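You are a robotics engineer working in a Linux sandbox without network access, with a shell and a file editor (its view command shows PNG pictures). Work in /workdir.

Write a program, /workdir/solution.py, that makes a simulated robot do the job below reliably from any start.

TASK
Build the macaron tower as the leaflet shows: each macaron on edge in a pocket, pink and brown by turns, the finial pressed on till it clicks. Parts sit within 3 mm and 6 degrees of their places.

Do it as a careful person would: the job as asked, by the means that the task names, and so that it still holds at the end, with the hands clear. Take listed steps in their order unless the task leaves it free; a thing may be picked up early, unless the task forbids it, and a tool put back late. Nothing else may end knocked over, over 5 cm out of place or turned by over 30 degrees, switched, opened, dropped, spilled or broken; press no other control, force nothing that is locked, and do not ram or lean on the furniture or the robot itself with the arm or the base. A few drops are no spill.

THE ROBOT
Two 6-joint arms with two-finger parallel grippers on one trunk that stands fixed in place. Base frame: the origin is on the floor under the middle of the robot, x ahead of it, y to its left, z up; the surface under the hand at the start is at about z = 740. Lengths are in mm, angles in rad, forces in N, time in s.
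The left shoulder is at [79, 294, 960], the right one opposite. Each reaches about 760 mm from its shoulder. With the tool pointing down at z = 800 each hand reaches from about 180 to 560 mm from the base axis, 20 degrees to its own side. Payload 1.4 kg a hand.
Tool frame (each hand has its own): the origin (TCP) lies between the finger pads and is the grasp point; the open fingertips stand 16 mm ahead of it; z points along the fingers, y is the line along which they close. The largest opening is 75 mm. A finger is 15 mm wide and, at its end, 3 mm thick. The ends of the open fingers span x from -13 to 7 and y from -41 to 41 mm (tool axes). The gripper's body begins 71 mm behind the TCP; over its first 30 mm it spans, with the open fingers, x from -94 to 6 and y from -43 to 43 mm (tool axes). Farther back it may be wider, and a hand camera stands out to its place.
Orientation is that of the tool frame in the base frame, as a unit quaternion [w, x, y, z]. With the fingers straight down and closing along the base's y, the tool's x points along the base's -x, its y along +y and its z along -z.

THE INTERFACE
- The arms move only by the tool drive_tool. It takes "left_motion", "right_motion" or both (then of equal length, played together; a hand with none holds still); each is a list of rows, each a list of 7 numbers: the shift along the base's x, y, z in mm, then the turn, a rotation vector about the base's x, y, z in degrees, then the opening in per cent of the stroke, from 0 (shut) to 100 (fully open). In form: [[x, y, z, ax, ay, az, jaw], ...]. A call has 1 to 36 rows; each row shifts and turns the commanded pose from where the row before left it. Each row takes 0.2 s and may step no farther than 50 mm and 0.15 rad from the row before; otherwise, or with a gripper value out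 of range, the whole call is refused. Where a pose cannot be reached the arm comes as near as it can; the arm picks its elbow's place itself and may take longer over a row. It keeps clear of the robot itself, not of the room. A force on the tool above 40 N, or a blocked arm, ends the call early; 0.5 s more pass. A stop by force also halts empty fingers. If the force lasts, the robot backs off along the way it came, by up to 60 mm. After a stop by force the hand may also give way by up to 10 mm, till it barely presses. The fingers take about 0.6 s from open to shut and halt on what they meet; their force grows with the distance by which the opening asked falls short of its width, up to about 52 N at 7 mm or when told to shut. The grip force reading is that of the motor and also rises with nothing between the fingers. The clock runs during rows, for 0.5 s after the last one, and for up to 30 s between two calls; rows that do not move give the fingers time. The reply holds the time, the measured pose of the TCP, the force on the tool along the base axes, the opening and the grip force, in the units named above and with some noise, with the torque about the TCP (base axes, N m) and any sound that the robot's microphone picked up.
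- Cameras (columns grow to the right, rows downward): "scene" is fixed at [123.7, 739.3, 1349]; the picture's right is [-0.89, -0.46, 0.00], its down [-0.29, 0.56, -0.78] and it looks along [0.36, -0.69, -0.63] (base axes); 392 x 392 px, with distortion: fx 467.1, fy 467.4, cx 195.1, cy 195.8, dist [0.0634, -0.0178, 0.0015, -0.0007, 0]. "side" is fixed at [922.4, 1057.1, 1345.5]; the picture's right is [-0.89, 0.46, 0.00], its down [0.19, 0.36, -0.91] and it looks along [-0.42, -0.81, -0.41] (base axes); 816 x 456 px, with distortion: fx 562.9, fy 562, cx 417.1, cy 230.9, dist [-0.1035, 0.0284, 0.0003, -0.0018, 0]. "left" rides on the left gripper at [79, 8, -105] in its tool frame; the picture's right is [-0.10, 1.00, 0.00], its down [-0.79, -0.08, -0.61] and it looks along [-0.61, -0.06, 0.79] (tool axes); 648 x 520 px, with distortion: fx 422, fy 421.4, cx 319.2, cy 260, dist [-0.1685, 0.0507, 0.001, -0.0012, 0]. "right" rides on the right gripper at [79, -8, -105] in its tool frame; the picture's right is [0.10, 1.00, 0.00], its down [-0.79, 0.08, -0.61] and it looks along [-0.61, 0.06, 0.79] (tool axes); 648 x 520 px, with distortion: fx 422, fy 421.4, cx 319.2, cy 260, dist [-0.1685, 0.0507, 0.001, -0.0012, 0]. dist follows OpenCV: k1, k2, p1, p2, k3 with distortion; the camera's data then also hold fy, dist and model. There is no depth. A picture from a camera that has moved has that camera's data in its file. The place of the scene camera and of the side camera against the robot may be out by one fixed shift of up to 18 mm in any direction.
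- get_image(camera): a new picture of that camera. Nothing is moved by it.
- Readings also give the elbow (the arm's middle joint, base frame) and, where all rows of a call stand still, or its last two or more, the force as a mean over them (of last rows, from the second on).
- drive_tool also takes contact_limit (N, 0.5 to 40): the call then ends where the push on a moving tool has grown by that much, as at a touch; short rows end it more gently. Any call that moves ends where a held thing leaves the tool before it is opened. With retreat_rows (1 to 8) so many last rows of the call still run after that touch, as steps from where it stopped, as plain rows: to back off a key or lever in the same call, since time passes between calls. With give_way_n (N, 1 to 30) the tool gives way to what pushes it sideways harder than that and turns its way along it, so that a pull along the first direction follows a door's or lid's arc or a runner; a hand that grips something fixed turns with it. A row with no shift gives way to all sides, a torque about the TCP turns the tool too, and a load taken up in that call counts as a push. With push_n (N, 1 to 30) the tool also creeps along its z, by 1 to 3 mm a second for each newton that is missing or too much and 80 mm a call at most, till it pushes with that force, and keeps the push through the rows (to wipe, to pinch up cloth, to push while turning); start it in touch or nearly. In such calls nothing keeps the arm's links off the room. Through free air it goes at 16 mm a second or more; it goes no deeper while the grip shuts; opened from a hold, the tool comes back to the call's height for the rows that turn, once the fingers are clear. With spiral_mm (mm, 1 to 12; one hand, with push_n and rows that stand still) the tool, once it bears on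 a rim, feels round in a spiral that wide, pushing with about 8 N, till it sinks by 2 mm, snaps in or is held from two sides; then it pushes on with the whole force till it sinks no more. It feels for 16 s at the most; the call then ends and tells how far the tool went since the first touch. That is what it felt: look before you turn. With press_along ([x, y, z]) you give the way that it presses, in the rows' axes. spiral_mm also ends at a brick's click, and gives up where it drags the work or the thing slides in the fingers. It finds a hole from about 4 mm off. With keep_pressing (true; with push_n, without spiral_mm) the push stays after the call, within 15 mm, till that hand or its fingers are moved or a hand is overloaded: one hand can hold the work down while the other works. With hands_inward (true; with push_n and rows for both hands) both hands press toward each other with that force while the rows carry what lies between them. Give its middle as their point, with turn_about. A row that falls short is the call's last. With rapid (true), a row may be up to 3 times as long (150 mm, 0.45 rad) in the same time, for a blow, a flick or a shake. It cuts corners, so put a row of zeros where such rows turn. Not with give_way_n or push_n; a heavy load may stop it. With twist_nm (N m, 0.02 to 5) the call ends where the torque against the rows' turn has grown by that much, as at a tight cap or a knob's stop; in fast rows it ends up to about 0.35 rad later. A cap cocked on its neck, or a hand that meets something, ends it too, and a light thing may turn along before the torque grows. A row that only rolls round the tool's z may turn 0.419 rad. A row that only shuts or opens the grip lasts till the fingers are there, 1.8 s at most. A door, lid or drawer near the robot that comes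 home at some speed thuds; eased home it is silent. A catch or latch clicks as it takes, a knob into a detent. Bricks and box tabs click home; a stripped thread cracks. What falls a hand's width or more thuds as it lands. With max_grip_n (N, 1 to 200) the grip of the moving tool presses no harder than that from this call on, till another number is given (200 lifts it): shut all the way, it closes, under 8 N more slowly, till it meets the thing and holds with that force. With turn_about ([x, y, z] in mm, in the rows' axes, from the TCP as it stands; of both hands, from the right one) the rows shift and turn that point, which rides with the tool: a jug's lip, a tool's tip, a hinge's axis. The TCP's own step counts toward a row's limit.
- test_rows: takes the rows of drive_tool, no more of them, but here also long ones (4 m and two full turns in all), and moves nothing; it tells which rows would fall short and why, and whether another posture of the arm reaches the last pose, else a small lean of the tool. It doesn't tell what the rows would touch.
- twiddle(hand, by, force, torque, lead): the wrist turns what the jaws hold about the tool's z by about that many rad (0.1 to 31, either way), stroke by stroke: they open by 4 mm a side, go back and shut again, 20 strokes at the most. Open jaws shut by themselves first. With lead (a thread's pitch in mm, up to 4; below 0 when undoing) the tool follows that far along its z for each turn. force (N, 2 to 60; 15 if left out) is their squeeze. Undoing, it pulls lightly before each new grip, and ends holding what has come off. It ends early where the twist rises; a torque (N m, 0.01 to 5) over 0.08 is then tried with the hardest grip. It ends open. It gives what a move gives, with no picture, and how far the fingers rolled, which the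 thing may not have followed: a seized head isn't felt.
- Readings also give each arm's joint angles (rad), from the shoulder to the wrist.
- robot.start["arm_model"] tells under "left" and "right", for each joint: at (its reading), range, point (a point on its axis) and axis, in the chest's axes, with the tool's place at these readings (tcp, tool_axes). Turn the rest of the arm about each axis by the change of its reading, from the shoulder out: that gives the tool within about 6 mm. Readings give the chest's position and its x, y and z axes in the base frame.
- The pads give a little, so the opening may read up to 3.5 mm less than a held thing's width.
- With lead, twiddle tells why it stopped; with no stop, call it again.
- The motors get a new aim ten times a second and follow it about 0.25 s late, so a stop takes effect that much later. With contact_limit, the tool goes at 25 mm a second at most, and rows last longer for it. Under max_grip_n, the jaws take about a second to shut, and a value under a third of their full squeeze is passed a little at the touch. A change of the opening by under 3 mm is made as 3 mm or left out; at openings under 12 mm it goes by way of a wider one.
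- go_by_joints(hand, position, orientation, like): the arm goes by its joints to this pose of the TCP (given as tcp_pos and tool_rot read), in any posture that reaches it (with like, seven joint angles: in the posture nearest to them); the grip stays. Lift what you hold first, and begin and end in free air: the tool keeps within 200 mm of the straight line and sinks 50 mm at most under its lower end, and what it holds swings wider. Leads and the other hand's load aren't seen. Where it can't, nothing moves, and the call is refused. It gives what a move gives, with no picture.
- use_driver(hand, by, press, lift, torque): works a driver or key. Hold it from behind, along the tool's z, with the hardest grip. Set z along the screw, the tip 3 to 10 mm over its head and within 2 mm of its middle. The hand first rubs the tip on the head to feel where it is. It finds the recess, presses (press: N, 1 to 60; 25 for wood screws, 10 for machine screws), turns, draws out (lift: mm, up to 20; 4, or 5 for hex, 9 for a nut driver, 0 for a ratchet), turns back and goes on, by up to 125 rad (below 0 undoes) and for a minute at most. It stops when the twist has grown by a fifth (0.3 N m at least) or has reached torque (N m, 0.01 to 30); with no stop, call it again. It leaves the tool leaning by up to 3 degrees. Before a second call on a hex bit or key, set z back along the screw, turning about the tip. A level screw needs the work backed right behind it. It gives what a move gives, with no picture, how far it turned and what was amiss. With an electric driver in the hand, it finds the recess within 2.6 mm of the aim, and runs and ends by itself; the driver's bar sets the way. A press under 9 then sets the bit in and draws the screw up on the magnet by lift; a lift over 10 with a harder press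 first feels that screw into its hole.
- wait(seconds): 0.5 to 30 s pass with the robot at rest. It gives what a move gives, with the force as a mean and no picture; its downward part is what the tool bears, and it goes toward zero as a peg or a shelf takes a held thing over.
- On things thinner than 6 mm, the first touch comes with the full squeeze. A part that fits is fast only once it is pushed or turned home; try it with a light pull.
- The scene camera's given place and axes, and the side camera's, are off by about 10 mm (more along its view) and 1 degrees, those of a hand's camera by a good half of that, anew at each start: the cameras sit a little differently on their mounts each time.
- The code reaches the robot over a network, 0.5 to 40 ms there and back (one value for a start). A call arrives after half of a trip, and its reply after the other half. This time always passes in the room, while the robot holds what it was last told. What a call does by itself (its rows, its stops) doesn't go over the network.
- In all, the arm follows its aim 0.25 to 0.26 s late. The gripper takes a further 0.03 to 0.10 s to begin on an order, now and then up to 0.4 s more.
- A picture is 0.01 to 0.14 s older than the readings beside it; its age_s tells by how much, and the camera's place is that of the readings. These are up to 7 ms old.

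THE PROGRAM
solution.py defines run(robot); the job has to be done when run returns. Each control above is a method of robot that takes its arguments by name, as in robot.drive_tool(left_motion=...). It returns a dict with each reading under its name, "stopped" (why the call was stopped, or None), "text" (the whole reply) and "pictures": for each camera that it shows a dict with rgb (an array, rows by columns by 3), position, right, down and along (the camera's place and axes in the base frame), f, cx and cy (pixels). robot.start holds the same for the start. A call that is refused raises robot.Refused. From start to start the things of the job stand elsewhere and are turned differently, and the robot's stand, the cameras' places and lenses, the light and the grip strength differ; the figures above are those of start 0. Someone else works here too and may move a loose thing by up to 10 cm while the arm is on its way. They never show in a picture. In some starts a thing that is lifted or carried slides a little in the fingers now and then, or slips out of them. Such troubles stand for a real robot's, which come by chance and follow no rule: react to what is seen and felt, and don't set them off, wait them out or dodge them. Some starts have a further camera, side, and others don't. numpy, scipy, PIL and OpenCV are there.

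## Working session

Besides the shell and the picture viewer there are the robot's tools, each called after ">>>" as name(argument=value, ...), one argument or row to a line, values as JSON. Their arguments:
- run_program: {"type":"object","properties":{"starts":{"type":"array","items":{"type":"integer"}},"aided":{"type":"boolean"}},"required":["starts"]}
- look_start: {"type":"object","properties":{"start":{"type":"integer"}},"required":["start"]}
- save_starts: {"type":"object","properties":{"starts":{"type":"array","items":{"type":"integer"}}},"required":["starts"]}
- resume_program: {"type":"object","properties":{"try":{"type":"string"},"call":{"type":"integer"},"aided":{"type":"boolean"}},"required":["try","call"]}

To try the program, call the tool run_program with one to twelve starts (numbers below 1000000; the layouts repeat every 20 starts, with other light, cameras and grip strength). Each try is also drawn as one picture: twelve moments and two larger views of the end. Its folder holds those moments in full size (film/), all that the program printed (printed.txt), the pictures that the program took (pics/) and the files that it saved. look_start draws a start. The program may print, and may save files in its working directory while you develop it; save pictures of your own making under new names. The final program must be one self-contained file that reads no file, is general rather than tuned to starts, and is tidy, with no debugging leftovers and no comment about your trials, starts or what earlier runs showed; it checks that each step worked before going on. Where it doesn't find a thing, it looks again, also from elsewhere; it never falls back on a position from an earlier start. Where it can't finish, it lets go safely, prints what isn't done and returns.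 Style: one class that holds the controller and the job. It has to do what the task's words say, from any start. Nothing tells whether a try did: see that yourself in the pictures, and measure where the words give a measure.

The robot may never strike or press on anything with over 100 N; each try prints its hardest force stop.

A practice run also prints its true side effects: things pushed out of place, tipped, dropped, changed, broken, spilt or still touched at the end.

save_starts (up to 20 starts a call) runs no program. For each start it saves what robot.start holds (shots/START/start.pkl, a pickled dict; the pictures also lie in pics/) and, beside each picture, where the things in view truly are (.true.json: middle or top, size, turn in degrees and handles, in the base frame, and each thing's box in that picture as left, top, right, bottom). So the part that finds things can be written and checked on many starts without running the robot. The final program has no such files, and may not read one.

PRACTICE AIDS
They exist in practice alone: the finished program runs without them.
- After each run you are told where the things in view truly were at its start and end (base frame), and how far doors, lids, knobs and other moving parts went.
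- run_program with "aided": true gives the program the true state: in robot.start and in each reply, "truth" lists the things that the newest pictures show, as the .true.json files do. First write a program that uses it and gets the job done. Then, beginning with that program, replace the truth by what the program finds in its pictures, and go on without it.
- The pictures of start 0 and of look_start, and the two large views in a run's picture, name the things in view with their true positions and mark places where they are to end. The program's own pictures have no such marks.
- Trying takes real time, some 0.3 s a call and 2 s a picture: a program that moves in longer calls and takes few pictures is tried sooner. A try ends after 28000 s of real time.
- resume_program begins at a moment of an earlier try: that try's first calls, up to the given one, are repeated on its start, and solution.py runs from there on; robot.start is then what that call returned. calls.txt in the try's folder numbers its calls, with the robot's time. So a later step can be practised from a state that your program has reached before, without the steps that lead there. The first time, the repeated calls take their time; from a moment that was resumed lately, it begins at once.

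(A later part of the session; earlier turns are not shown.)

```bash
cd /workdir && cat src/40_see.py src/45_outline.py
```

```text
    # ---------------------------------------------------------------- pictures

    def look(self, arm):
        """A new picture from the hand's camera; its pose also gives the most exact joint angles."""
        picture = self.robot.get_image(camera=arm.name)["pictures"][arm.name]
        arm.q = self.solve(arm, self.camera_pose(picture) @ inv(arm.mount))
        return self.make_view(arm, picture)

    @staticmethod
    def optics(picture):
        return dict(focal=np.array([picture["f"], picture.get("fy", picture["f"])]),
                    centre=np.array([picture["cx"], picture["cy"]]),
                    lens=np.array(picture.get("dist", np.zeros(5)), float), shape=picture["rgb"].shape[:2])

    def make_view(self, arm, picture):
        """The picture without its colour cast, split into brightness and tint, with the camera's true pose."""
        rgb = blur(picture["rgb"].astype(np.float32), 0.7)
        coarse = np.log(rgb[::4, ::4].reshape(-1, 3) + 4)
        level = coarse.mean(1)
        cast = coarse - level[:, None]
        plain = (np.abs(cast).max(1) < 0.16) & (level > np.percentile(level, 40)) & (coarse.max(1) < 5.5)
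        red, green, blue = np.moveaxis(rgb * np.exp(-np.median(cast[plain], axis=0)).astype(np.float32), 2, 0)
        grey = (red + green + blue) / 3
        return SimpleNamespace(**vars(self.foresee(arm, self.hand_at(arm), arm.width)), q=arm.q.copy(),
                               masks={}, shades={}, grey=grey, light=np.log(grey + 8),
                               tint=np.dstack([(red - green) * 0.7071, (red + green - 2 * blue) * 0.4082]))

    def foresee(self, arm, hand, width):
        """Where the camera is at this pose of the hand, and which of its pixels the gripper leaves free."""
        view = record(arm=arm, width=width, pose=arm.eye, **arm.optics)
        hidden = np.zeros(view.shape, np.uint8)
        hidden[int(0.8 * len(hidden)):] = 1
        for finger in np.split(self.project(view, self.finger_points(width, np.linspace(16, -46, 14))), 2):
            pixels = finger.reshape(14, -1, 2).round().astype(np.int32)
            for slab in zip(pixels, pixels[1:]):
                cv2.fillConvexPoly(hidden, cv2.convexHull(np.vstack(slab)), 1)
        view.free = (1 - cv2.dilate(hidden, np.ones((9, 9), np.uint8))).astype(np.float32)
        view.free[:4] = view.free[:, :4] = view.free[:, -4:] = 0
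        view.pose = hand @ arm.eye
        return view

    def renew(self, view):
        """The same picture, placed by the latest calibration."""
        vars(view).update(vars(self.foresee(view.arm, self.hand_at(view.arm, view.q), view.width)), masks={})
        return view

    @staticmethod
    def from_hand(view):
        """The same picture, with the hand's frame in place of the room's."""
        return SimpleNamespace(**{**vars(view), "pose": view.arm.eye})

    @staticmethod
    def project(view, points):
        """The pixels at which these points are seen."""
        seen = (points - view.pose[:3, 3]) @ view.pose[:3, :3]
        flat = np.clip(seen[..., :2] / np.maximum(seen[..., 2:], 1), -3, 3)
        k1, k2, p1, p2, k3 = view.lens
        x, y, r = flat[..., 0], flat[..., 1], (flat ** 2).sum(-1)
        radial = 1 + r * (k1 + r * (k2 + r * k3))
        bent = [x * radial + 2 * p1 * x * y + p2 * (r + 2 * x * x), y * radial + p1 * (r + 2 * y * y) + 2 * p2 * x * y]
        return np.stack(bent, -1) * view.focal + view.centre

    @staticmethod
    def point_at(view, pixel, height):
        """Where the ray through a pixel is at this height."""
        matrix = np.c_[np.diag(view.focal), view.centre].tolist() + [[0, 0, 1]]
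        flat = cv2.undistortPoints(np.array([[pixel]], float), np.array(matrix), view.lens).ravel()
        ray = view.pose[:3, :3] @ np.r_[flat, 1]
        return view.pose[:3, 3] + ray * (height - view.pose[2, 3]) / min(ray[2], -0.05)

    def shade(self, view, colour):
        """How much of this colour each pixel has, from 0 for greys and other hues to about 1."""
        if colour not in view.shades:
            hue = self.HUES[colour]
            along, across = (view.tint @ np.float32([np.cos(a), np.sin(a)]) for a in (hue, hue + np.pi / 2))
            strength = np.maximum(along - 1.5 * np.maximum(np.abs(blur(across, 1)) - 0.15 * along, 0), 0)
            fullest = np.maximum(cv2.dilate(strength, np.ones((7, 7))), 0.25 * blur(view.grey, 3))
            view.shades[colour] = strength / (fullest + 1)
        return view.shades[colour]

    def mask(self, view, colour):
        """The pixels of this colour."""
        if colour not in view.masks:
            a, b = np.moveaxis(blur(view.tint, 0.8), 2, 0)
            strong = np.hypot(a, b) > 0.17 * (view.grey + 8) + 1.5
            alike = np.abs(wrap(np.arctan2(b, a) - self.HUES[colour])) < 14 * DEG
            view.masks[colour] = strong & alike & (view.free > 0)
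        return view.masks[colour]

    def blobs(self, view, colour, height, known=(), piece=1e9):
        """Pixel, place at this height and seen area in square mm of each patch of this colour beside the known things.

        A patch that is larger than piece is cut into several.
        """
        scale = view.focal[0] / max(view.pose[2, 3] - height, 100)
        brush = cv2.getStructuringElement(cv2.MORPH_ELLIPSE, (2 * int(2.5 * scale) + 1,) * 2)
        whole = cv2.morphologyEx(self.mask(view, colour).astype(np.uint8), cv2.MORPH_CLOSE, brush)
        for thing in known:
            hull = cv2.convexHull(self.project(view, apply(thing.pose, self.skin(thing) * 1.12)).astype(np.int32))
            cv2.fillConvexPoly(whole, hull, 0)
        _, labels, stats, pixels = cv2.connectedComponentsWithStats(whole)
        for label, (count, pixel) in enumerate(zip(stats[:, cv2.CC_STAT_AREA], pixels)):
            far = norm(self.point_at(view, pixel, height) - view.pose[:3, 3]) if label and count >= 20 else self.SIGHT
            area, middles = count * (far / view.focal[0]) ** 2, [pixel] * int(far < self.SIGHT)
            if middles and piece < area < 5 * piece:
                points, rounds = np.float32(np.argwhere(labels == label)[:, ::-1]), (cv2.TERM_CRITERIA_MAX_ITER, 20, 0)
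                middles = cv2.kmeans(points, int(area / piece) + 1, None, rounds, 3, cv2.KMEANS_PP_CENTERS)[2]
            yield from ((middle, self.point_at(view, middle, height), area / len(middles)) for middle in middles)

    # ---------------------------------------------------------------- fitting shapes to pictures

    def snap(self, view, image, edges, reach, strong, ridge=0.0):
        """Finds each edge in the image within reach pixels: a rise toward its bright side, or a bright ridge."""
        points, along, bright = edges
        pixels = self.project(view, points)
        normals = unit(self.project(view, points + 0.2 * along) - pixels) @ [[0, 1], [-1, 0]]
        spread = ((self.project(view, points + 0.2 * bright) - pixels) * normals).sum(1) / 0.2
        normals *= np.sign(spread)[:, None]
        half = np.maximum(np.abs(spread) * ridge, 2)[:, None] if ridge else 0.9
        steps = np.arange(-np.ceil(2 * reach) - 1, np.ceil(2 * reach) + 2) / 2
        sideways = normals @ [[0, 1.5], [-1.5, 0]]
        low, middle, high = (sum(sample(image, (pixels + side * sideways)[:, None] + (steps + out * half)[..., None]
                                        * normals[:, None]) for side in (-1, 0, 1)) / 3 for out in (-1, 0, 1))
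        if image.ndim == 3:
            contrast = unit(high[:, -3:].sum(1) - low[:, :3].sum(1))[:, None]
            low, high = (low * contrast).sum(2), (high * contrast).sum(2)
        rise = middle - np.maximum(low, high) + (2 * middle - low - high) / 4 if ridge else high - low
        before, here, after = rise[:, :-2], rise[:, 1:-1], rise[:, 2:]
        merit = np.where((here > before) & (here >= after), np.minimum(here, 3 * strong), 0)
        merit *= 1 - 0.6 * (steps[1:-1] / steps[-1]) ** 2
        best = np.arange(len(points)), merit.argmax(1)
        bend = np.minimum(before[best] - 2 * here[best] + after[best], -1e-9)
        offsets = steps[1:-1][best[1]] + np.clip((before[best] - after[best]) / bend / 4, -0.5, 0.5)
        weights = np.where(merit[best] > strong / 5, np.minimum(here[best] / strong, 1), 0)
        pixels = pixels + offsets[:, None] * normals
        return record(view=view, points=points, pixels=pixels, normals=normals, weights=weights)

    def adjust(self, pose, matches, expected, doubt, tolerance):
        """Moves the pose so that its edges meet the matches; gives it with its support and its information."""
        own = [apply(inv(pose), match.points) for match in matches]
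        weights = np.concatenate([match.weights for match in matches])

        def misses(at):
            return np.concatenate([((self.project(match.view, apply(at, points)) - match.pixels) * match.normals).sum(1)
                                   for match, points in zip(matches, own)])

        miss = misses(pose)
        slopes = np.stack([(misses(moved(pose, step)) - miss) * 1e4 for step in np.eye(6) * 1e-4], 1)
        for _ in range(3):
            trust = weights / (tolerance * (1 + (miss / tolerance) ** 2)) ** 2
            information = slopes.T @ (slopes * trust[:, None])
            pull = gap(pose, expected) / doubt ** 2 - slopes.T @ (trust * miss)
            pose = moved(pose, np.linalg.solve(information + np.diag(doubt ** -2.0), pull))
            miss = misses(pose)
        return pose, (weights * (np.abs(miss) < max(tolerance, 1.2))).sum(), information

    def pocket_edges(self, tier, lines):
        """Points, directions and bright sides of lines on top of the pockets' walls: (inset, side) each."""
        half = np.array(self.POCKET)
        edges = []
        for (inset, side), sign, (across, along, count) in itertools.product(lines, (-1, 1), ((X, Y, 7), (Y, X, 4))):
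            for at in np.linspace(-1, 1, count) * (half @ along[:2] - 3.5):
                place = tier.ring * X + self.WALL_TOP * Z + sign * (half @ across[:2] + inset) * across + at * along
                edges.append((place, along, sign * side * across))
        return np.concatenate([apply(turn, edges) for turn in spins(tier.pitch)]).transpose(1, 0, 2)

    def make_part(self, colour, pose=None):
        """A macaron of this colour or, if it is gold, the finial with its ball at the upper end."""
        if colour == "gold":
            end = self.FINIAL / 2
            return record(name="finial", colour=colour, pose=pose, grip=15, twins=spins(2 * self.NOTCH),
                          solids=[post(self.KNOB, -end, end)],
                          parts=[post(self.KNOB, -end, self.KNOB - end), ball(self.KNOB, end - self.KNOB)])
        shell = [(19.3, 2.0), (20.3, 2.7), (20.6, 3.6)]
        shell += [(20.6 * np.cos(a) ** 0.75, 5.2 + 6.1 * np.sin(a) ** 0.75) for a in np.linspace(0, 1.45, 8)]
        return record(name=colour + " macaron", colour=colour, pose=pose, grip=3,
                      twins=np.vstack([spins(self.NOTCH), frame(np.pi * X) @ spins(self.NOTCH)]),
                      solids=[post(self.RADIUS, -self.THICK / 2, self.THICK / 2)],
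                      parts=[solid(*shell), solid(*[(r, -z) for r, z in reversed(shell)]), post(19.2, -2, 2)])

    def make_tier(self, name):
        """A tier with its plate, column and peg, and the lines by which it is known in a picture."""
        tier = record(name=name, pose=None, colour=None, grip=60, **self.TIERS[name])
        tier.parts = [post(tier.rim, -tier.base, 0), post(self.COLUMN, 0, self.COLUMN_TOP), post(6, 0, self.PEG_TOP)]
        tier.solids = tier.parts + [post(tier.rim, 0, self.WALL_TOP)]
        tier.twins, tier.pitch = spins(tier.notch), 2 * np.pi / tier.pockets
        tier.ridges = self.pocket_edges(tier, [(self.WALL / 2, 1)])
        out = np.array([(np.cos(a), np.sin(a), 0) for a in np.arange(0, 2 * np.pi, 7 / tier.rim)])
        rim = [out * tier.rim, np.cross(Z, out), -out]
        tier.edges = np.hstack([self.pocket_edges(tier, [(0, 1), (self.WALL, -1)]), rim])
        return tier

    def make_tray(self, macaron):
        """The piece of a tray around the slot in which this macaron stands."""
        tray = fixture("tray", np.r_[macaron.pose[:2, 3], self.table], post(26, 0, 13), post(48, 0, 4))
        tray.slot = tray.pose @ lying((self.TRAY_FLOOR + self.RADIUS) * Z, heading(macaron.pose[:, 2]))
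        tray.parts = ()
        return tray

    @staticmethod
    def distance(points, things, bodies="solids"):
        """How far each point is, at the least, from these things; below zero inside them."""
        nearest = np.full(points.shape[:-1], 999.0)
        for thing in things:
            own = apply(inv(thing.pose), points)
            flat = np.stack([np.hypot(own[..., 0], own[..., 1]), own[..., 2]], -1)
            for body in getattr(thing, bodies):
                nearest = np.minimum(nearest, (flat @ body.normals.T - body.offsets).max(-1))
        return nearest

    def in_sight(self, view, points, others, margin=1.5):
        """Which of the points neither the gripper nor one of these things hides."""
        rays = points[:, None] + unit(view.pose[:3, 3] - points)[:, None] * np.arange(4, 124, 3.5)[:, None]
        free = sample(view.free, self.project(view, points)) > 0.99
        near = [thing for thing in others if self.distance(points[::4], [thing], "parts").min() < 120]
        free[free] = self.distance(rays[free], near, "parts").min(1) > margin
        return free

    def fit_tier(self, tier, view, start, doubt, reach, others=(), riders=()):
        """The tier's pose near start: by its empty pockets' walls and the macarons on it, then by its sharp edges."""
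        pose, doubt = start, np.array(doubt, float)
        others = [*others, record(pose=start, parts=tier.parts[1:])]
        scale = view.focal[0] / norm(start[:3, 3] - view.pose[:3, 3])
        empty = self.distance(apply(tier.pose if riders else start, tier.ridges[0]), riders) > 4

        def visible(edges, hiders):
            return edges[:, self.in_sight(view, apply(pose, edges[0]), hiders)] if edges.size else edges

        walls = [(view.light, visible(tier.ridges[:, empty], others), 0.08, 0.9 * self.WALL)]
        for rider in riders:
            edges = self.carried(inv(start), self.outline(view, rider, start @ inv(tier.pose) @ rider.pose))
            hiders = [other for other in others if other is not rider]
            walls.append((self.shade(view, rider.colour), visible(edges[:, ::3], hiders), 0.1, 0))
        edges = self.carried(inv(start), self.outline(view, self.PEG, start))
        peg = (self.shade(view, "gold"), visible(edges, others[:-1]), 0.1, 0)
        share, support, information = 0.0, 0.0, np.zeros((6, 6))
        for far in [far for far in (9, 6, 4, 2.5) if far <= reach] + [1.1, 0.9]:
            others[-1].pose = pose
            groups = walls if far > 2 else [(view.light, visible(tier.edges, others), 0.05, 0)]
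            matches = [self.snap(view, image, self.carried(pose, edges), far * scale, strong, ridge)
                       for image, edges, strong, ridge in groups + [peg] if edges.shape[1] > 3]
            if not matches:
                break
            pose, agreeing, information = self.adjust(pose, matches, start, doubt, max(0.3 * far * scale, 0.7))
            if far > (5 if riders else 2):
                support, share = agreeing, agreeing / sum(len(match.points) for match in matches)
        return record(pose=pose, support=support, share=share, view=view, information=information,
                      good=share > (0.52 if riders else 0.62) and support > 22)

    @staticmethod
    def carried(pose, edges):
        """Edges, given in a body's frame, when the body is at this pose."""
        return np.array([apply(pose, edges[0]), edges[1] @ pose[:3, :3].T, edges[2] @ pose[:3, :3].T])

    def finger_points(self, width, levels):
        """Points on both fingers' cross sections at these levels along the tool."""
        far, thick = (np.interp(-levels, -self.FINGER[:, 0], column) for column in self.FINGER.T[1:])
        return np.array([(x, side * (width / 2 + y), z) for side in (-1, 1) for z, back, deep in zip(levels, far, thick)
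                         for x in np.linspace(back, self.FINGER_SIDE, 5) for y in (0, deep)])

    def finger_edges(self, width):
        """The open fingers' outlines as the hand's camera sees them."""
        (tip, far, thin), (knee, back, thick), (root, _, thickest), _ = self.FINGER
        edges = []
        for side in (-1, 1):
            near, inner = self.FINGER_SIDE, side * width / 2
            corners = np.array([(near, inner + side * thickest, root), (near, inner + side * thick, knee),
                                (near, inner + side * thin, tip), (near, inner, tip), (far, inner, tip),
                                (back, inner, knee)])
            for a, b, count, bright in zip(corners, corners[1:], (8, 10, 2, 4, 10), (side * Y, side * Y, Z, Z, -X)):
                edges += [(a + (b - a) * at, unit(b - a), bright) for at in np.linspace(0, 1, count + 2)[1:-1]]
        return np.array(edges).transpose(1, 0, 2)

    def find_fingers(self, arm, views):
        """Finds where the camera sits against the fingers, from pictures of the open hand."""
        view = self.from_hand(views[0])
        light = np.mean([view.light for view in views], axis=0)
        points, along, bright = edges = self.finger_edges(arm.width)
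        normals, soft = self.snap(view, light, edges, 1, 0.1).normals, blur(light, 2)
        shifts = np.mgrid[-18:19:1.5, -18:19:1.5, -24:25:2].reshape(3, -1).T @ arm.eye[:3, :3].T
        pixels = self.project(view, points + shifts[:, None])
        rise = sample(soft, pixels + 2.5 * normals) - sample(soft, pixels - 2.5 * normals)
        pose = shift(shifts[np.clip(rise, -0.3, 0.3).sum(1).argmax()])
        grey = np.mean([view.grey / view.grey.mean() for view in views], axis=0)
        for reach in (6, 4, 3, 2):
            match = self.snap(view, grey, (apply(pose, points), along, bright), reach, 0.08)
            pose, support, _ = self.adjust(pose, [match], np.eye(4), np.repeat([8, 0.01], 3), reach / 3)
        if support < len(points) / 3:
            raise RuntimeError(f"the {arm.name} camera doesn't show its fingers")
        arm.eye = inv(pose) @ arm.eye

    def outline(self, view, thing, pose):
        """Points, directions and inner sides along the thing's outline, as it would be seen at this pose."""
        hulls, edges = [], []
        spacing = self.SPACING * view.focal[0] / norm(pose[:3, 3] - view.pose[:3, 3])
        for body in thing.parts:
            skin = apply(pose, body.skin)
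            pixels = self.project(view, skin).astype(np.float32)
            order = cv2.convexHull(pixels, returnPoints=False).ravel()
            ring = np.r_[order, order[0]]
            lengths = np.r_[0, np.cumsum(norm(np.diff(pixels[ring], axis=0), axis=1))] + 1e-6 * np.arange(len(ring))
            marks = np.linspace(0, lengths[-1], int(min(lengths[-1] / spacing, 150)) + 3, endpoint=False)
            before, points, after = (np.array([np.interp((marks + step) % lengths[-1], lengths, axis)
                                               for axis in skin[ring].T]).T for step in (-1, 0, 1))
            hulls.append(pixels[order])
            edges.append(np.array([points, unit(after - before), unit(points.mean(0) - points)]))
        for k, edge in enumerate(edges):
            pixels, others = self.project(view, edge[0]).tolist(), hulls[:k] + hulls[k + 1:]
            edges[k] = edge[:, [all(cv2.pointPolygonTest(hull, at, True) < -1.5 for hull in others) for at in pixels]]
        return np.hstack(edges)

    def fit_outline(self, thing, view, start, doubt, reach, others=(), by_colour=True):
        """The pose near start at which the thing's outline meets the edge of its colour, then the sharp edge there."""
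        pose, doubt, shade = start, np.array(doubt, float), self.shade(view, thing.colour)
        scale = view.focal[0] / norm(start[:3, 3] - view.pose[:3, 3])
        sharp = np.dstack([view.tint, 0.6 * view.grey]) / 35
        support = share = inside = count = 0.0
        for far in [far for far in (9, 6, 4, 2.5) if far <= reach] + [1.2, 0.8]:
            edges = self.outline(view, thing, pose)
            edges = edges[:, self.in_sight(view, edges[0], others)] if edges.size else edges
            if edges.shape[1] < 6:
                break
            match = self.snap(view, shade if far > 2 and by_colour else sharp, edges, far * scale, 0.1)
            inside = (sample(shade, self.project(view, edges[0] + 5 * edges[2])) > 0.3).mean()
            pose, support, _ = self.adjust(pose, [match], start, doubt, max(0.3 * far * scale, 0.7))
            count, share = len(match.points), support / len(match.points)
        return record(pose=pose, support=support, count=count, share=share, inside=inside,
                      good=share > 0.65 and support > 22 and inside > 0.5)
```

```bash
cd /workdir && cat src/50_find.py
```

```text
    # ---------------------------------------------------------------- finding things

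    def watch(self, arm, thing, far=230.0, roll=0.0, lean=-0.1, height=60.0):
        """Takes a picture from about that far off the thing, near this roll and lean; None where the arm can't."""
        self.park(self.other(arm))
        point, others = thing.pose[:3, 3], [other for other in self.things if other is not thing]
        sight, points = arm.eye[:3, :3] @ unit(np.array([0, -0.2, 1])), self.hand_points(arm, arm.width)
        options = itertools.product(np.arange(-0.6, 0.9, 0.1), np.arange(0, 200, 35), np.arange(-1.8, 1.9, 0.3))
        options = sorted(options, key=lambda o: (o[0] / 0.2) ** 2 + (o[1] / 70) ** 2 + 4 * abs(o[2] - roll))
        for tip, more, turn in options:
            hand = pointing(point, self.azimuth(arm, point) + turn, lean + tip)
            hand = hand @ shift(-arm.eye[:3, 3] - (far + more) * sight)
            q = self.readings_for(arm, hand)
            ray = point + unit(apply(hand, arm.eye[:3, 3]) - point) * np.arange(40, far, 8)[:, None]
            if (self.slack(arm, q) > 0.08 and hand[2, 3] > self.table + height
                    and self.clearance(arm, [q], points)[0] > 25 and self.distance(ray, others, "parts").min() > 8):
                path = self.find_path(arm, arm.q, q)
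                if path is not None:
                    self.follow(arm, path[1:])
                    return self.look(arm)
        return None

    def hiders(self, thing, view):
        """All else that may hide a thing in this picture."""
        held = view.arm.held and record(pose=view.pose @ inv(view.arm.eye) @ view.arm.grasp, parts=view.arm.held.parts)
        return [other for other in self.things + [held] if other and other is not thing and other not in self.room]

    def riders(self, tier):
        """The macarons that stand on a tier."""
        return [part for part in self.tower if part.colour in tier.colours]

    def guesses(self, thing):
        """Poses around a thing's last one: a light tier may have rocked, and the arms don't quite agree on places."""
        for aside in (0 * X, X, -X, Y, -Y):
            yield thing.pose @ frame(self.ROCK * aside) if thing in self.tiers[1:] else shift(8 * aside) @ thing.pose
        for far, turn in itertools.product((15, 24), spins(np.pi / 4)) if thing.colour else ():
            yield shift(apply(turn, far * X)) @ thing.pose

    def refit(self, thing, view, doubt=(8, 8, 6, 0.02, 0.02, 0.1)):
        """Mends a thing's pose by a picture, if it is about where it was; tells how well it fits, or 0."""
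        others, fits = self.hiders(thing, view), []
        for start in self.guesses(thing):
            fits.append(self.fit_outline(thing, view, start, doubt, 9, others) if thing.colour
                        else self.fit_tier(thing, view, start, doubt, 9, others, self.riders(thing)))
            if fits[-1].good and (fits[-1].share > 0.9 or not thing.colour and thing not in self.tower[1:]):
                break
        fit = max(fits, key=lambda fit: (fit.good, fit.support * fit.share))
        self.log("refit", thing.name, int(fit.support), fit.share, gap(thing.pose, fit.pose) * np.repeat([1, 1 / DEG], 3))
        if fit.good:
            self.set_pose(thing, fit.pose)
        return fit.good * fit.share

    def set_pose(self, thing, pose):
        """Notes a thing's new pose; the tower moves as one."""
        change = pose @ inv(thing.pose)
        for member in self.tower if thing in self.tower else [thing]:
            member.pose = change @ member.pose

    def confirm(self, thing, view):
        """Brings a thing's pose up to date from a picture; that it has left its place is an error."""
        if view and self.refit(thing, view) > (0.78 if thing.colour else 0):
            return
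        before = thing.pose
        if not view or thing.colour or not self.respot(thing, view):
            self.lose(thing)
        if thing in self.missing or norm(gap(before, thing.pose) * np.repeat([1, 80], 3)) > 23:
            raise RuntimeError(f"the {thing.name} isn't where it was")

    def lose(self, thing):
        """Notes that a thing has to be looked for."""
        self.missing.append(thing)
        if thing.colour:
            self.parts = [part for part in self.parts if part is not thing]
            self.tower = [member for member in self.tower if member is not thing]

    def miss(self, colour):
        """Notes that a part of this colour has to be looked for, first beside its like."""
        self.lose(self.make_part(colour, (self.of_colour(colour) or self.tiers)[-1].pose))

    def refit_held(self, arm, view):
        """Finds how the thing sits in the hand, where it may have slid; false if the picture doesn't tell."""
        held, view, doubt = arm.held, self.from_hand(view), (6, 0.7, 6, 0.03, 0.1, 0.06)
        for slid in (0 * Z, None, 10 * Z, 10 * X, -10 * X):
            if not held.colour:
                fit = self.fit_tier(held, view, shift(5 * Z if slid is None else slid) @ arm.grasp, doubt, 9)
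            elif slid is None:
                fit = self.fit_outline(held, view, arm.grasp, doubt, 4, by_colour=False)
            else:
                fit = self.fit_outline(held, view, shift(slid) @ arm.grasp, doubt, 9)
            self.log("held", arm.held.name, int(fit.support), fit.share, gap(arm.grasp, fit.pose) * np.repeat([1, 1 / DEG], 3), arm.width)
            if fit.good:
                arm.grasp = fit.pose
                return True
        return False

    def spot_tiers(self, view, tiers, rough=False):
        """Fits these tiers around the gold pegs in a picture; rough allows for an arm that isn't calibrated."""
        ridges = blur(np.clip(view.light - blur(view.light, 4), -0.1, 0.1), 1.2) * view.free
        doubt = (25, 25, 25, 0.08, 0.08, 0.2) if rough else (8, 8, 5, 0.02, 0.02, 0.2)
        spread, middle = [0.4 * doubt[2], 0.6 * doubt[3], 0.6 * doubt[4], 9], (self.COLUMN_TOP + self.PEG_TOP) / 2
        heights = [(tier.pose[2, 3] if tier in self.tower else self.table + tier.base) + middle for tier in tiers]
        for pixel, _, area in self.blobs(view, "gold", np.mean(heights)):
            if not 50 < area < 400:
                continue
            fits = []
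            for tier, height in zip(tiers, heights):
                tries = self.random.normal(size=(1500 if rough else 500, 4)) * spread
                peg = self.point_at(view, pixel, height)
                ray = unit(peg - view.pose[:3, 3])
                poses = np.array([frame((a, b, 0), peg + ray * far) @ frame(yaw * Z, -middle * Z)
                                  for far, a, b, yaw in tries])
                walls = tier.ridges[0, ::2] @ poses[:, :3, :3].transpose(0, 2, 1) + poses[:, None, :3, 3]
                scores = sample(ridges, self.project(view, walls)).sum(1)
                fits += [(tier, self.fit_tier(tier, view, poses[best], doubt, 6)) for best in np.argsort(-scores)[:3]]
            tier, best = max(fits, key=lambda pair: pair[1].support * pair[1].share ** 2)
            self.log("spot", tier.name, int(best.support), best.share, best.pose[:3, 3]) if not rough else 0
            if best.share > (0.4 if self.riders(tier) else 0.75) and best.support > 30:
                yield tier, best

    def respot(self, tier, view):
        """Looks for a tier all over a picture; the macarons on the tower tell which of its pockets is which."""
        def likeness(pose):
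            self.set_pose(tier, pose)
            shares = [self.filled(part, view) for part in self.tower if part.colour and tier in self.tower]
            return sum(share - 0.5 for share in shares if share is not None) - norm(gap(before, pose)[3:])

        before = tier.pose
        for _, fit in self.spot_tiers(view, [tier]):
            self.set_pose(tier, max(fit.pose @ spins(tier.pitch), key=likeness))
            if self.refit(tier, view):
                return True
            self.set_pose(tier, before)
        return False

    def fit_patch(self, colour, view, pixel, tilts):
        """Fits of a part to a patch of its colour, from these tilts, on the table or on a tier; the best first."""
        part, fits = self.make_part(colour), []
        under = [tier for tier in self.tiers
                 if norm((self.point_at(view, pixel, tier.pose[2, 3] + 20) - tier.pose[:3, 3])[:2]) < tier.rim]
        levels = [self.table + 1] + [tier.pose[2, 3] + 4 for tier in under]
        hiders = self.hiders(None, view) if self.tower else ()
        for level, tilt in itertools.product(levels, tilts):
            around = 180 if tilt == 90 and colour != "gold" else 360
            for yaw in np.arange(0, around, 30 / np.sin(tilt * DEG)) if tilt else [0]:
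                turn = frame(yaw * DEG * Z) @ frame(tilt * DEG * Y)
                height = level + 4 * (0 < tilt < 90) - self.heights(part, turn).min()
                start = shift(self.point_at(view, pixel, height)) @ turn
                fits.append(self.fit_outline(part, view, start, (8, 8, 3, 0.1, 0.1, 0.3), 6, hiders))
        return sorted(fits, key=lambda fit: -fit.support * fit.share)

    @staticmethod
    def skin(thing):
        """Points on a thing's surface, in its own frame."""
        return np.vstack([body.skin for body in thing.parts])

    def heights(self, thing, pose):
        return apply(pose, self.skin(thing))[:, 2]

    def filled(self, part, view):
        """How much of the part has its colour in a picture; None if the picture doesn't show its place."""
        points = apply(part.pose, np.mgrid[-7:8:7, -7:8:7, -9:10:6].reshape(3, -1).T)
        hiders = [other for other in self.hiders(part, view) if other not in self.parts or other in self.tower]
        seen = self.in_sight(view, points, hiders, 3)
        if seen.mean() < 0.5 or norm(points[0] - view.pose[:3, 3]) > self.SIGHT:
            return None
        return sample(self.mask(view, part.colour) * np.float32(1), self.project(view, points[seen])).mean()

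    def spot_parts(self, views):
        """The macarons and the finial, upright or on their sides, that these pictures agree on; the surest first."""
        patches = [(norm(place - view.pose[:3, 3]), view, pixel, place, colour)
                   for view, colour in itertools.product(views, self.COUNTS)
                   for pixel, place, area in self.blobs(view, colour, self.table + 18) if 400 < area < 2100]
        tried, found = [], []
        for _, view, pixel, place, colour in sorted(patches, key=lambda patch: patch[0]):
            merits = [part.merit for part in tried if part.colour == colour and norm(part.pose[:2, 3] - place[:2]) < 25]
            if len(merits) < 4 and max(merits, default=0) < 80:
                fit = self.fit_patch(colour, view, pixel, (0, 90))[0]
                part = self.make_part(colour, fit.pose)
                real = fit.good and not self.printed(fit.pose[:3, 3], view) and (self.filled(part, view) or 0) > 0.45
                part.merit = real * fit.support * fit.share ** 2
                tried.append(part)
        for part in sorted(tried, key=lambda part: -part.merit):
            shares = [share for share in (self.filled(part, view) for view in views) if share is not None]
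            apart = all(norm(gap(other.pose, part.pose)[:3]) > 28 for other in found)
            if part.merit > 50 and apart and np.median(shares) > 0.35:
                found.append(part)
        return found

    def printed(self, place, view):
        """Whether what is seen toward this place is only a picture on the leaflet."""
        return self.distance(np.linspace(place, view.pose[:3, 3], 60)[2:], [self.leaflet]).min() < -3

    def weigh(self, colour, pose, views, tilt_doubts):
        """A part, fitted round and round to each of the pictures, with how well they agree on it."""
        part = self.make_part(colour, pose)
        for tilt_doubt in tilt_doubts:
            fits, doubt = [], np.repeat([3, tilt_doubt], 3)
            for view in views:
                fits.append(self.fit_outline(part, view, part.pose, doubt, 6, self.hiders(part, view)))
                part.pose = fits[-1].pose if fits[-1].share > 0.45 else part.pose
        supports, counts = np.array([(fit.support * (fit.inside > 0.5), fit.count) for fit in fits]).T
        part.merit = supports.sum() / (counts.sum() + 25) * (np.sort(supports)[-2:].min() > 20)
        return part

    def restock(self, views):
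        """Replaces what is known of the loose parts by what these pictures of one place agree on, the surest first."""
        def apart(part):
            return all(norm(gap(other.pose, part.pose)[:3]) > 20 for other in self.parts)

        shown = [part for part in self.parts if part not in self.tower
                 and sum(self.filled(part, view) is not None for view in views) > 1]
        self.parts = [part for part in self.parts if part not in shown]
        rivals = [self.weigh(part.colour, part.pose, views, (0.02,)) for part in shown]
        for least in (0.75, 0.7, 0.5):
            for part in sorted(rivals, key=lambda part: -part.merit):
                self.log("rival", least, part.colour, part.pose[:3, 3], np.arccos(abs(part.pose[2, 2])) / DEG, part.merit) if apart(part) and least < 0.75 and part.merit > 0.45 else 0
                if part.merit > least and apart(part):
                    self.parts.append(part)
            if least > 0.5:
                rivals = [self.weigh(part.colour, part.pose, views, (0.05, 0.02))
                          for part in rivals if apart(part) and part.merit > 0.3]
                for colour, view, pixel, place in self.strays(views):
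                    if not any(part.merit > 0.7 and norm(part.pose[:2, 3] - place[:2]) < 15 for part in rivals):
                        fits = self.fit_patch(colour, view, pixel, (0, 35, 62, 90))[:4]
                        rivals += [self.weigh(colour, fit.pose, views, (0.2, 0.1, 0.01))
                                   for fit in fits if fit.share > 0.4]

    def strays(self, views):
        """Colour, picture, pixel and place of each patch that may be a part which isn't known."""
        for view, colour in itertools.product(views, self.COUNTS):
            for pixel, place, area in self.blobs(view, colour, self.table + 18, self.parts, piece=1500):
                near = cv2.pointPolygonTest(self.area, place[:2], True) > -150
                if 300 < area < 2500 and near and not self.printed(place, view):
                    yield colour, view, pixel, place

    def study(self, place):
        """Takes stock of the parts around a place, from slanting pictures of three sides; gives the pictures."""
        spot, near, views = fixture("spot", place), self.nearest_arm(place), []
        for arm, roll in itertools.product((near, self.other(near)), (1.4, 0, -1.4)):
            views += filter(None, [len(views) < 3 and self.watch(arm, spot, 240, roll, 0.25, height=90)])
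        if len(views) > 1:
            if self.tower and self.distance(place, self.tower) < 80:
                self.refit(self.top, views[-1])
            self.restock(views)
        self.log("STUDIED", place, [(p.colour[0], p.pose[:3, 3].round().tolist(), int(np.arccos(abs(p.pose[2, 2])) / DEG)) for p in self.parts if p not in self.tower and abs(p.pose[2, 2]) > 0.1], self.wanted())
        return views

    def lookouts(self, thing):
        """Pictures of the place where a thing was, from several sides, and then of the whole table."""
        near = self.nearest_arm(thing.pose[:3, 3])
        for arm, roll in ((near, 0), (near, 1.3), (self.other(near), 0), (near, -1.3)):
            yield from filter(None, [self.watch(arm, thing, 290, roll, height=100)])
        yield from itertools.chain(self.sweep(near), self.sweep(self.other(near)), self.comb())

    def search(self, thing):
        """Looks for a tier, or for all the parts that the job needs; tells whether it found them."""
        if not thing.colour:
            return any(self.respot(thing, view) for view in self.lookouts(thing))
        lookouts, clues, studied = self.lookouts(thing), [thing.pose[:3, 3]], []
        while clues or self.wanted():
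            views = self.study(clues[0]) if clues else list(itertools.islice(lookouts, 1))
            studied += clues[:1]
            if not clues and not views or len(studied) > 8:
                break
            clues = [part.pose[:3, 3] for part in self.parts if part.colour != "gold" and abs(part.pose[2, 2]) > 0.2]
            clues += [place for colour, _, _, place in self.strays(views) if colour in self.wanted()]
            clues = [place for place in clues if all(norm((place - other)[:2]) > 55 for other in studied)]
        return not self.wanted()

    def wanted(self):
        """The colours of which too few parts are known."""
        return [colour for colour, count in self.COUNTS.items() if len(self.of_colour(colour)) < count]

    def of_colour(self, colour):
        return [part for part in self.parts if part.colour == colour]
```

```bash
cd /workdir && cat src/60_calib.py src/70_plan.py
```

```text
    # ---------------------------------------------------------------- calibration

    def note_sighting(self, tier, fit):
        """Keeps a tier's pose as the camera saw it, to calibrate the arm by."""
        spread = inv(fit.information + np.eye(6) * 1e-3) + np.diag(np.repeat([1.0, 0.005], 3) ** 2)
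        self.sightings.append(record(tier=tier, arm=fit.view.arm, q=fit.view.q, pose=inv(fit.view.pose) @ fit.pose,
                                     weights=np.linalg.cholesky(inv(spread)).T))

    def calibrate(self):
        """Finds the arms' errors and the tiers' places that explain all sightings of the tiers on the table."""
        tiers = list({id(sighting.tier): sighting.tier for sighting in self.sightings}.values())
        usual = np.r_[np.zeros(6), 0.002, 0.002, 0.01, 0.01, np.zeros(6)]
        doubt = np.r_[0.025, 0.04, 0.05, 0.07, 0.04, 0.05, 0.003, 0.003, 0.012, 0.015, [2] * 3, [0.008] * 3]

        def unpack(values):
            table, places = 740 + values[32], values[33:].reshape(-1, 3)
            poses = {id(tier): frame(yaw * Z, (x, y, table + tier.base)) for tier, (x, y, yaw) in zip(tiers, places)}
            return dict(left=values[:16], right=values[16:32]), table, poses

        def misses(values, softness):
            errors, _, poses = unpack(values)
            rows = [(values[:32] - np.tile(usual, 2)) / np.tile(doubt, 2), values[32:33] / 1.5]
            for arm in self.arms:
                for hand in (self.above(arm, -0.3, 230, 230), self.above(arm, -0.3, 400, 30)):
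                    rows.append(gap(hand, self.hand_at(arm, self.solve(arm, hand), errors[arm.name]))[:3] / 4)
            for seen in self.sightings:
                pose = self.hand_at(seen.arm, seen.q, errors[seen.arm.name]) @ seen.arm.eye @ seen.pose
                miss = seen.weights @ gap(spun_like(pose, poses[id(seen.tier)], seen.tier.pitch), poses[id(seen.tier)])
                rows.append(miss / (1 + miss @ miss / 60) ** softness)
            return np.concatenate(rows)

        values = np.r_[self.left.errors, self.right.errors, self.table - 740,
                       np.ravel([(*tier.pose[:2, 3], heading(tier.pose[:, 0])) for tier in tiers])]
        for softness in (0.25, 0.5):
            values = least_squares(misses, values, x_scale="jac", max_nfev=15, ftol=1e-3, args=(softness,)).x
        errors, self.table, poses = unpack(values)
        for arm in self.arms:
            arm.errors = errors[arm.name]
        for tier in tiers:
            tier.pose = poses[id(tier)]

    def sweep(self, arm):
        """Pictures from above that cover the table on this arm's side; the hand keeps within the robot's width."""
        self.park(self.other(arm))
        points = self.hand_points(arm, arm.width)
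        for yaw, reach, lean, roll in ((-0.1, 175, -0.05, 0), (-0.15, 270, 0, 1.3), (-0.1, 380, 0.1, 0.55),
                                       (-0.6, 370, 0.15, 0), (-0.75, 220, -0.12, 0), (-0.2, 230, 0, -1.7)):
            hand = self.above(arm, yaw, reach, 240, lean, roll)
            if self.clearance(arm, [self.readings_for(arm, hand)], points)[0] > 25:
                self.travel(arm, hand, jaw=0)
                yield self.look(arm)

    def comb(self):
        """Closer pictures of the table around the large tier."""
        for aside, ahead in itertools.product((-330, -110, 110, 330), (190, -30)):
            spot = np.r_[self.tiers[0].pose[:2, 3] + (ahead, aside), self.table]
            yield from filter(None, [self.watch(self.nearest_arm(spot), fixture("spot", spot), 300, height=110)])

    def find_tiers(self):
        """Finds the tiers and the room's bounds, and roughly calibrates the arms; gives the pictures it took."""
        views, self.sightings = [], []
        for pictures in (itertools.chain(self.sweep(self.left), self.sweep(self.right)), self.comb()):
            for view in pictures:
                views.append(view)
                for tier, fit in self.spot_tiers(view, self.tiers, rough=True):
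                    tier.pose = fit.pose
                    self.note_sighting(tier, fit)
            if self.tiers[0].pose is None:
                break
            self.calibrate()
            self.fence(views)
            if all(tier.pose is not None for tier in self.tiers):
                return views
        raise RuntimeError("not all tiers were found")

    def look_closely(self, arm):
        """Sights two tiers from several sides, though one may have moved, and finds the fingers; gives the pictures."""
        self.park(self.other(arm))
        self.drive(arm, [np.zeros(6)], jaw=self.STROKE)
        large, own = self.tiers[0], min(self.tiers[1:], key=lambda tier: norm(tier.pose[:3, 3] - arm.base))
        sides, views = ((own, 0, -0.3), (own, 1.2, 0.2), (large, 1.2, 0), (large, -1.2, 0.2), (own, -1.2, 0)), []
        for tier, roll, lean in sides:
            view = self.watch(arm, tier, 220, roll, lean, height=90)
            if not view:
                continue
            views.append(view)
            if len(views) == 1:
                self.find_fingers(arm, [view, self.make_view(arm, self.robot.start["pictures"][arm.name])])
            for _, fit in self.spot_tiers(self.renew(view), [tier], rough=True):
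                self.log(arm.name, tier.name, int(fit.support), fit.share, gap(tier.pose, fit.pose))
                far = norm(gap(tier.pose, fit.pose)[:2])
                if 38 < far <= 130:
                    former, tier.pose = copy(tier), fit.pose
                    for seen in self.sightings:
                        seen.tier = former if seen.tier is tier else seen.tier
                if far <= 130:
                    self.note_sighting(tier, fit)
        if not views:
            raise RuntimeError(f"the {arm.name} camera can't be brought near the tiers")
        self.find_fingers(arm, views)
        return views

    def survey(self):
        """Finds all things, and calibrates both arms on the tiers."""
        self.parts, self.trays = [], []
        views = self.find_tiers()
        closer = self.look_closely(self.right) + self.look_closely(self.left)
        self.calibrate()
        foot, wall = self.fence(views)
        found = self.spot_parts(views + [self.renew(view) for view in closer])
        for colour, count in self.COUNTS.items():
            self.parts += [part for part in found if part.colour == colour][:count]
        self.trays = [self.make_tray(part) for part in self.parts if part.colour != "gold"]
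        self.area = self.work_area(foot, wall)
        self.log("FOUND", len(self.parts), [t.pose[:3, 3] for t in self.tiers + self.of_colour("gold")], self.table)
        self.tower = self.tiers[:1]
        for colour in self.wanted():
            self.miss(colour)
        return True

    def work_area(self, foot, wall):
        """The outline of the part of the table that is surely there: among the things, the leaflet and the wall."""
        covered = [apply(tier.pose @ turn, (tier.rim - 25) * X)[:2] for tier in self.tiers[1:] for turn in spins(0.5)]
        covered += [apply(foot, end * self.LEAFLET / 2 * Y)[:2] for end in (-1, 1)]
        covered += [(thing.pose[0, 3], wall[1, 3] + 110) for thing in self.trays + self.tiers]
        covered += [(min(x for x, _ in covered), thing.pose[1, 3]) for thing in self.trays]
        return cv2.convexHull(np.float32(covered + [thing.pose[:2, 3] for thing in self.tiers + self.parts]))

    def find_foot(self, views, origin, depth):
        """The middle of the nearest edge on the table, as long as the leaflet's, that is brighter on its far side.

        It is looked for up to this depth along the origin's x axis; the pose found has its x axis across the edge.
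        """
        grid = apply(origin, np.mgrid[:depth:2, -450:451:6, :1][..., 0].transpose(1, 2, 0))
        rises, counts, lines = 0, 0.3, []
        for view in views:
            light, free = (sample(image, self.project(view, grid)) for image in (view.light, view.free))
            seen = free[5:] * free[:-5]
            rises, counts = rises + seen * np.clip(light[5:] - light[:-5] - 0.04, -0.1, 0.1), counts + seen
        rows, columns = np.indices(rises.shape)
        for slope in np.arange(-0.24, 0.25, 0.015):
            along = sample(rises / counts, np.dstack([columns, rows + 3 * slope * (columns - 75)]))
            scores = cv2.blur(along, (self.LEAFLET // 6, 1), borderType=cv2.BORDER_CONSTANT)
            lines += [(scores[row, column], 2 * row + 5 + slope * (6 * column - 450), 6 * column - 450, slope)
                      for row, column in enumerate(scores.argmax(1))]
        best = max(lines)[0]
        nearest = min(far for score, far, _, _ in lines if score >= min(best, 0.6 * best))
        score, far, aside, slope = max(line for line in lines if line[1] < nearest + 30)
        self.log("FOOT", apply(origin, (far, aside, 0)), slope, score, best)
        return origin @ frame(-np.arctan(slope) * Z, (far, aside, 0))

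    def fence(self, views):
        """Finds the leaflet behind the large tier and the wall on the right, which may have a sill; gives the feet."""
        views, middle = [self.renew(view) for view in views], shift(*self.tiers[0].pose[:2, 3], self.table)
        foot = self.find_foot(views, middle @ shift(90 * X), 340)
        side = self.find_foot(views, middle @ frame(-np.pi / 2 * Z, -430 * Y), 350)
        self.leaflet = fixture("leaflet", 0, post(310, -self.LEAFLET / 2 - 12, self.LEAFLET / 2 + 12))
        self.leaflet.pose = foot @ lying(305 * X, np.pi / 2)
        self.room = [self.leaflet, barrier("wall", side[:3, 3] + 25 * Y, Y, [(0, 0), (0, 900)], [(60, 290), (60, 380)]),
                     barrier("back", foot[:3, 3] + 110 * X, -X, [(0, 0), (-220, 400)])]
        return foot, side

    # ---------------------------------------------------------------- planning grasps

    def grasps(self, thing, firm):
        """The ways to hold a thing: how much each is disliked, its pose in the hand, its width and the play."""
        leans = np.arange(-24, 24) * self.NOTCH
        if thing in self.tiers:
            poses = [frame(a * Y, (-3, 0, 2)) @ frame(spin * Z, -38 * Z)
                     for a in leans[np.cos(leans) < -0.6] for spin in np.arange(0, thing.notch - 0.01, self.NOTCH)]
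            return [record(dislike=0, pose=pose, width=2 * self.COLUMN, play=9) for pose in poses]
        if thing.colour == "gold":
            return self.finial_grasps(leans, firm)
        faces = record(dislike=0, pose=frame(np.pi / 2 * X, (-1, 0, 10)), width=self.THICK, play=5)
        return [faces] + [record(dislike=dislike, pose=frame(a * Y, (-1, 0, depth)), width=2 * self.RADIUS, play=4)
                          for a in leans[:24] - 3 * DEG for dislike, depth in ((2, 7), (3, 10), (5, 13))]

    def finial_grasps(self, leans, firm):
        """Firm grasps are on the sleeve. Others pinch the ball, or span from it to the sleeve's lower rim."""
        stem, across = self.FINIAL - self.KNOB, 2 * self.KNOB
        skew, span = np.arctan2(stem, self.KNOB), np.hypot(stem, self.KNOB) + self.KNOB
        ball_at = shift(0, 0, self.FINIAL / 2 - stem)
        kinds = [(0, shift(0, 0, 8), across), (0.8, shift(0, 0, 11), across)]
        if not firm:
            kinds += [(0.5, ball_at, across)] + [(2, frame(0.35 * side * X) @ ball_at, across) for side in (-1, 1)]
            kinds += [(3, frame(-side * skew * X, side * (span - across) / 2 * Y) @ ball_at, span) for side in (-1, 1)]
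        depths = (0, (-2, 0, 7)), (0.7, (0.5, 0, 9))
        return [record(dislike=dislike + shallow, pose=frame(a * Y, place) @ pose, width=width, play=7)
                for a, (shallow, place), (dislike, pose, width) in itertools.product(leans, depths, kinds)]

    def site(self, thing, pose, push=0):
        """A pose at which a thing is taken or put; it keeps what has been worked out about holding the thing there."""
        return record(thing=thing, pose=pose, push=push, grasps=self.grasps(thing, push > 0), known={}, onward=np.inf)

    @staticmethod
    def recall(method, site, arm, grasp, *more):
        """What the method gives for this grasp at this site, worked out only once."""
        key = (arm.name, grasp.pose.tobytes(), *more)
        if key not in site.known:
            site.known[key] = method(site, arm, grasp, *more)
        return site.known[key]

    def holds(self, site, arm, grasp):
        """Cost, readings and pose of the hand for each way to have this grasp at the site, best first.

        Under a push of so many N a leaning wrist gives way, most of all sideways.
        """
        steep = np.interp(site.push, (0, self.FEEL, self.PRESS), (1.15, 0.65, 0.45))
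        hands = (site.pose if site.thing in self.tiers else levelled(site.pose)) @ site.thing.twins @ inv(grasp.pose)
        options = []
        for hand in hands[(np.abs(hands[:, 2, 1]) < 0.1) & (hands[:, 2, 2] < -np.cos(steep))]:
            lean, glance = np.arccos(-hand[2, 2] - 1e-9), np.arccos(-hand[2, :3] @ arm.eye[:3, 2])
            cost = (2.5 * lean / steep) ** 2 + max(glance / 0.35 - 2, 0) ** 2
            if cost > self.HOPELESS or norm(apply(hand, -230 * Z) - arm.base) > 620:
                continue
            q = self.readings_for(arm, hand)
            high = self.readings_for(arm, self.raised(hand, self.HOVER)) if self.slack(arm, q) > 0.05 else q
            if self.slack(arm, high) > 0.05:
                strain = [(1.3 - q[2]) / 0.35, abs(q[5]) / 5, (abs(q[5]) - 1.7) / 0.3, (abs(high[3]) - 1.3) / 0.2,
                          (-arm.side * q[0] - 0.8) / 0.3, site.push * abs(q[4] - np.pi / 2) / 1.6]
                troubles = sum(used is arm and norm(q - bad) < 0.25 for used, bad in self.shunned)
                cost += (np.maximum(strain, 0) ** 2).sum() + troubles
                options.append(record(cost=cost, postures=(q, high), hand=hand))
        return sorted(options, key=lambda option: option.cost)

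    def free_hold(self, site, arm, grasp, play):
        """The best hold at which the hand, opened by this play, touches nothing; one that sees the thing is better.

        Beside the tower the hand isn't steered by it, and so had better keep well away.
        """
        points, best = self.hand_points(arm, grasp.width + 2 * play), None
        others = [other for other in self.things if other is not site.thing]
        sunk = self.table - self.heights(site.thing, site.pose).min()
        sunk *= sunk > -8
        beside = norm((site.pose - self.tiers[0].pose)[:2, 3]) > self.tiers[0].rim and site.thing not in self.tower
        for option in map(copy, self.recall(self.holds, site, arm, grasp)):
            if best and best.cost < option.cost:
                break
            room = self.clearance(arm, option.postures, points, [site.thing], sunk)
            if room[0] > 1.5 and room[1] > 6:
                hover = self.raised(option.hand, self.HOVER)
                sight = np.linspace(site.pose[:3, 3], apply(hover, arm.eye[:3, 3]), 30)[4:]
                option.blind = self.distance(sight, others, "parts").min() < 3
                away = self.distance(np.vstack([apply(option.hand, points), apply(hover, points)]), self.tower).min()
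                option.cost += 4 * option.blind + max(0, 1 - room[0] / 4) + beside * max(0, (25 - away) / 6) ** 2
                best = option if not best or option.cost < best.cost else best
        return best

    def plan(self, starts, goal, limit=HOPELESS):
        """The best way to take a thing from one of these sites to the goal in one grasp, if one is under the limit."""
        ways, best = [], None
        for arm, grasp, start in itertools.product(self.arms, goal.grasps, starts):
            least = grasp.dislike
            for site in (goal, start):
                holds = least < limit and self.recall(self.holds, site, arm, grasp)
                least += holds[0].cost if holds else limit
            ways.append((least, arm, grasp, start))
        for least, arm, grasp, start in sorted(ways, key=lambda way: way[0]):
            if least >= limit:
                break
            put = self.recall(self.free_hold, goal, arm, grasp, self.EASE)
            take = put and self.recall(self.free_hold, start, arm, grasp, grasp.play)
            if take and grasp.dislike + take.cost + put.cost < limit:
                limit = grasp.dislike + take.cost + put.cost
                best = record(cost=limit, arm=arm, thing=start.thing, grasp=grasp, take=take, put=put, goal=goal.pose)
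        return best

    def ends(self, things, goal, push=0):
        """The sites of these things, which are all alike, and the site at the goal for any one of them."""
        thing = things[0] if len(things) == 1 else self.make_part(things[0].colour)
        return [self.site(thing, thing.pose) for thing in things], self.site(thing, goal, push)

    def detour(self, starts, goal, limit):
        """The first way of the chain, by one rest or more, that costs least to the goal, if one is under the limit."""
        rests, best = [self.site(goal.thing, pose) for pose in self.rests(goal.thing)], None
        site, goal.onward = goal, 0
        while rests:
            for rest in rests:
                way = self.plan([rest], site, min(rest.onward, limit) - site.onward - self.REGRASP)
                rest.onward = site.onward + self.REGRASP + way.cost if way else rest.onward
            site = min(rests, key=lambda rest: rest.onward)
            if site.onward >= limit:
                break
            rests = [rest for rest in rests if rest is not site]
            way = self.plan(starts, site, limit - site.onward)
            if way:
                best, limit = way, site.onward + way.cost
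        return best

    def free_spots(self, thing, room):
        """Places on the table, among the things that were found on it, that have this much room around them."""
        grid = np.mgrid[200:700:10, -500:500:10].reshape(2, -1).T.astype(float)
        spots = np.array([(*spot, self.table + 2) for spot in grid if cv2.pointPolygonTest(self.area, spot, False) > 0])
        others = [other for other in self.things if other not in (self.tower if thing in self.tower else [thing])]
        return spots[np.minimum(self.distance(spots, others), self.distance(spots + 20 * Z, others)) > room] - 2 * Z

    def rests(self, thing):
        """Poses in which the thing can be put down: in the trays' empty slots, and on the table near an arm or both."""
        others = [other for other in self.things if other is not thing]
        slots = [tray.slot for tray in self.trays if "macaron" in thing.name
                 and self.distance(tray.slot[:3, 3], [other for other in others if other.colour]) > 26]
        for arm in self.arms:
            yield from sorted(slots, key=lambda slot: abs(norm((slot[:3, 3] - arm.base)[:2]) - 370))[:3]
        spots, chosen = self.free_spots(thing, thing.solids[0].size + (25 if thing in self.tiers else 10)), []
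        reach = np.array([norm(spots[:, :2] - arm.base[:2], axis=1) for arm in self.arms])
        room = np.minimum([cv2.pointPolygonTest(self.area, spot[:2], True) for spot in spots], 70)
        room += 1.5 * np.minimum(self.distance(spots + 20 * Z, others), 90)
        for awkward in (*np.abs(reach - 400), reach.max(0), 3 * reach.max(0)) * 2 if len(spots) else ():
            taken = np.array([norm(spots - spot, axis=1) < 70 for spot in chosen]).any(0)
            chosen.append(spots[(awkward - room + 1e4 * taken).argmin()])
        for spot in chosen:
            yaws = self.azimuth(self.nearest_arm(spot), spot) + np.arange(6) * np.pi / 3
            if thing in self.tiers:
                yield shift(spot + thing.base * Z)
            elif thing.colour == "gold":
                yield shift(spot + self.FINIAL / 2 * Z)
                yield from (lying(spot + self.KNOB * Z, yaw) for yaw in yaws)
            else:
                yield shift(spot + self.THICK / 2 * Z)
                yield from (lying(spot + self.RADIUS * Z, yaws[0] + a) for a in (0, np.pi / 2))

    def nearest_arm(self, point):
        return self.left if point[1] > 0 else self.right
```

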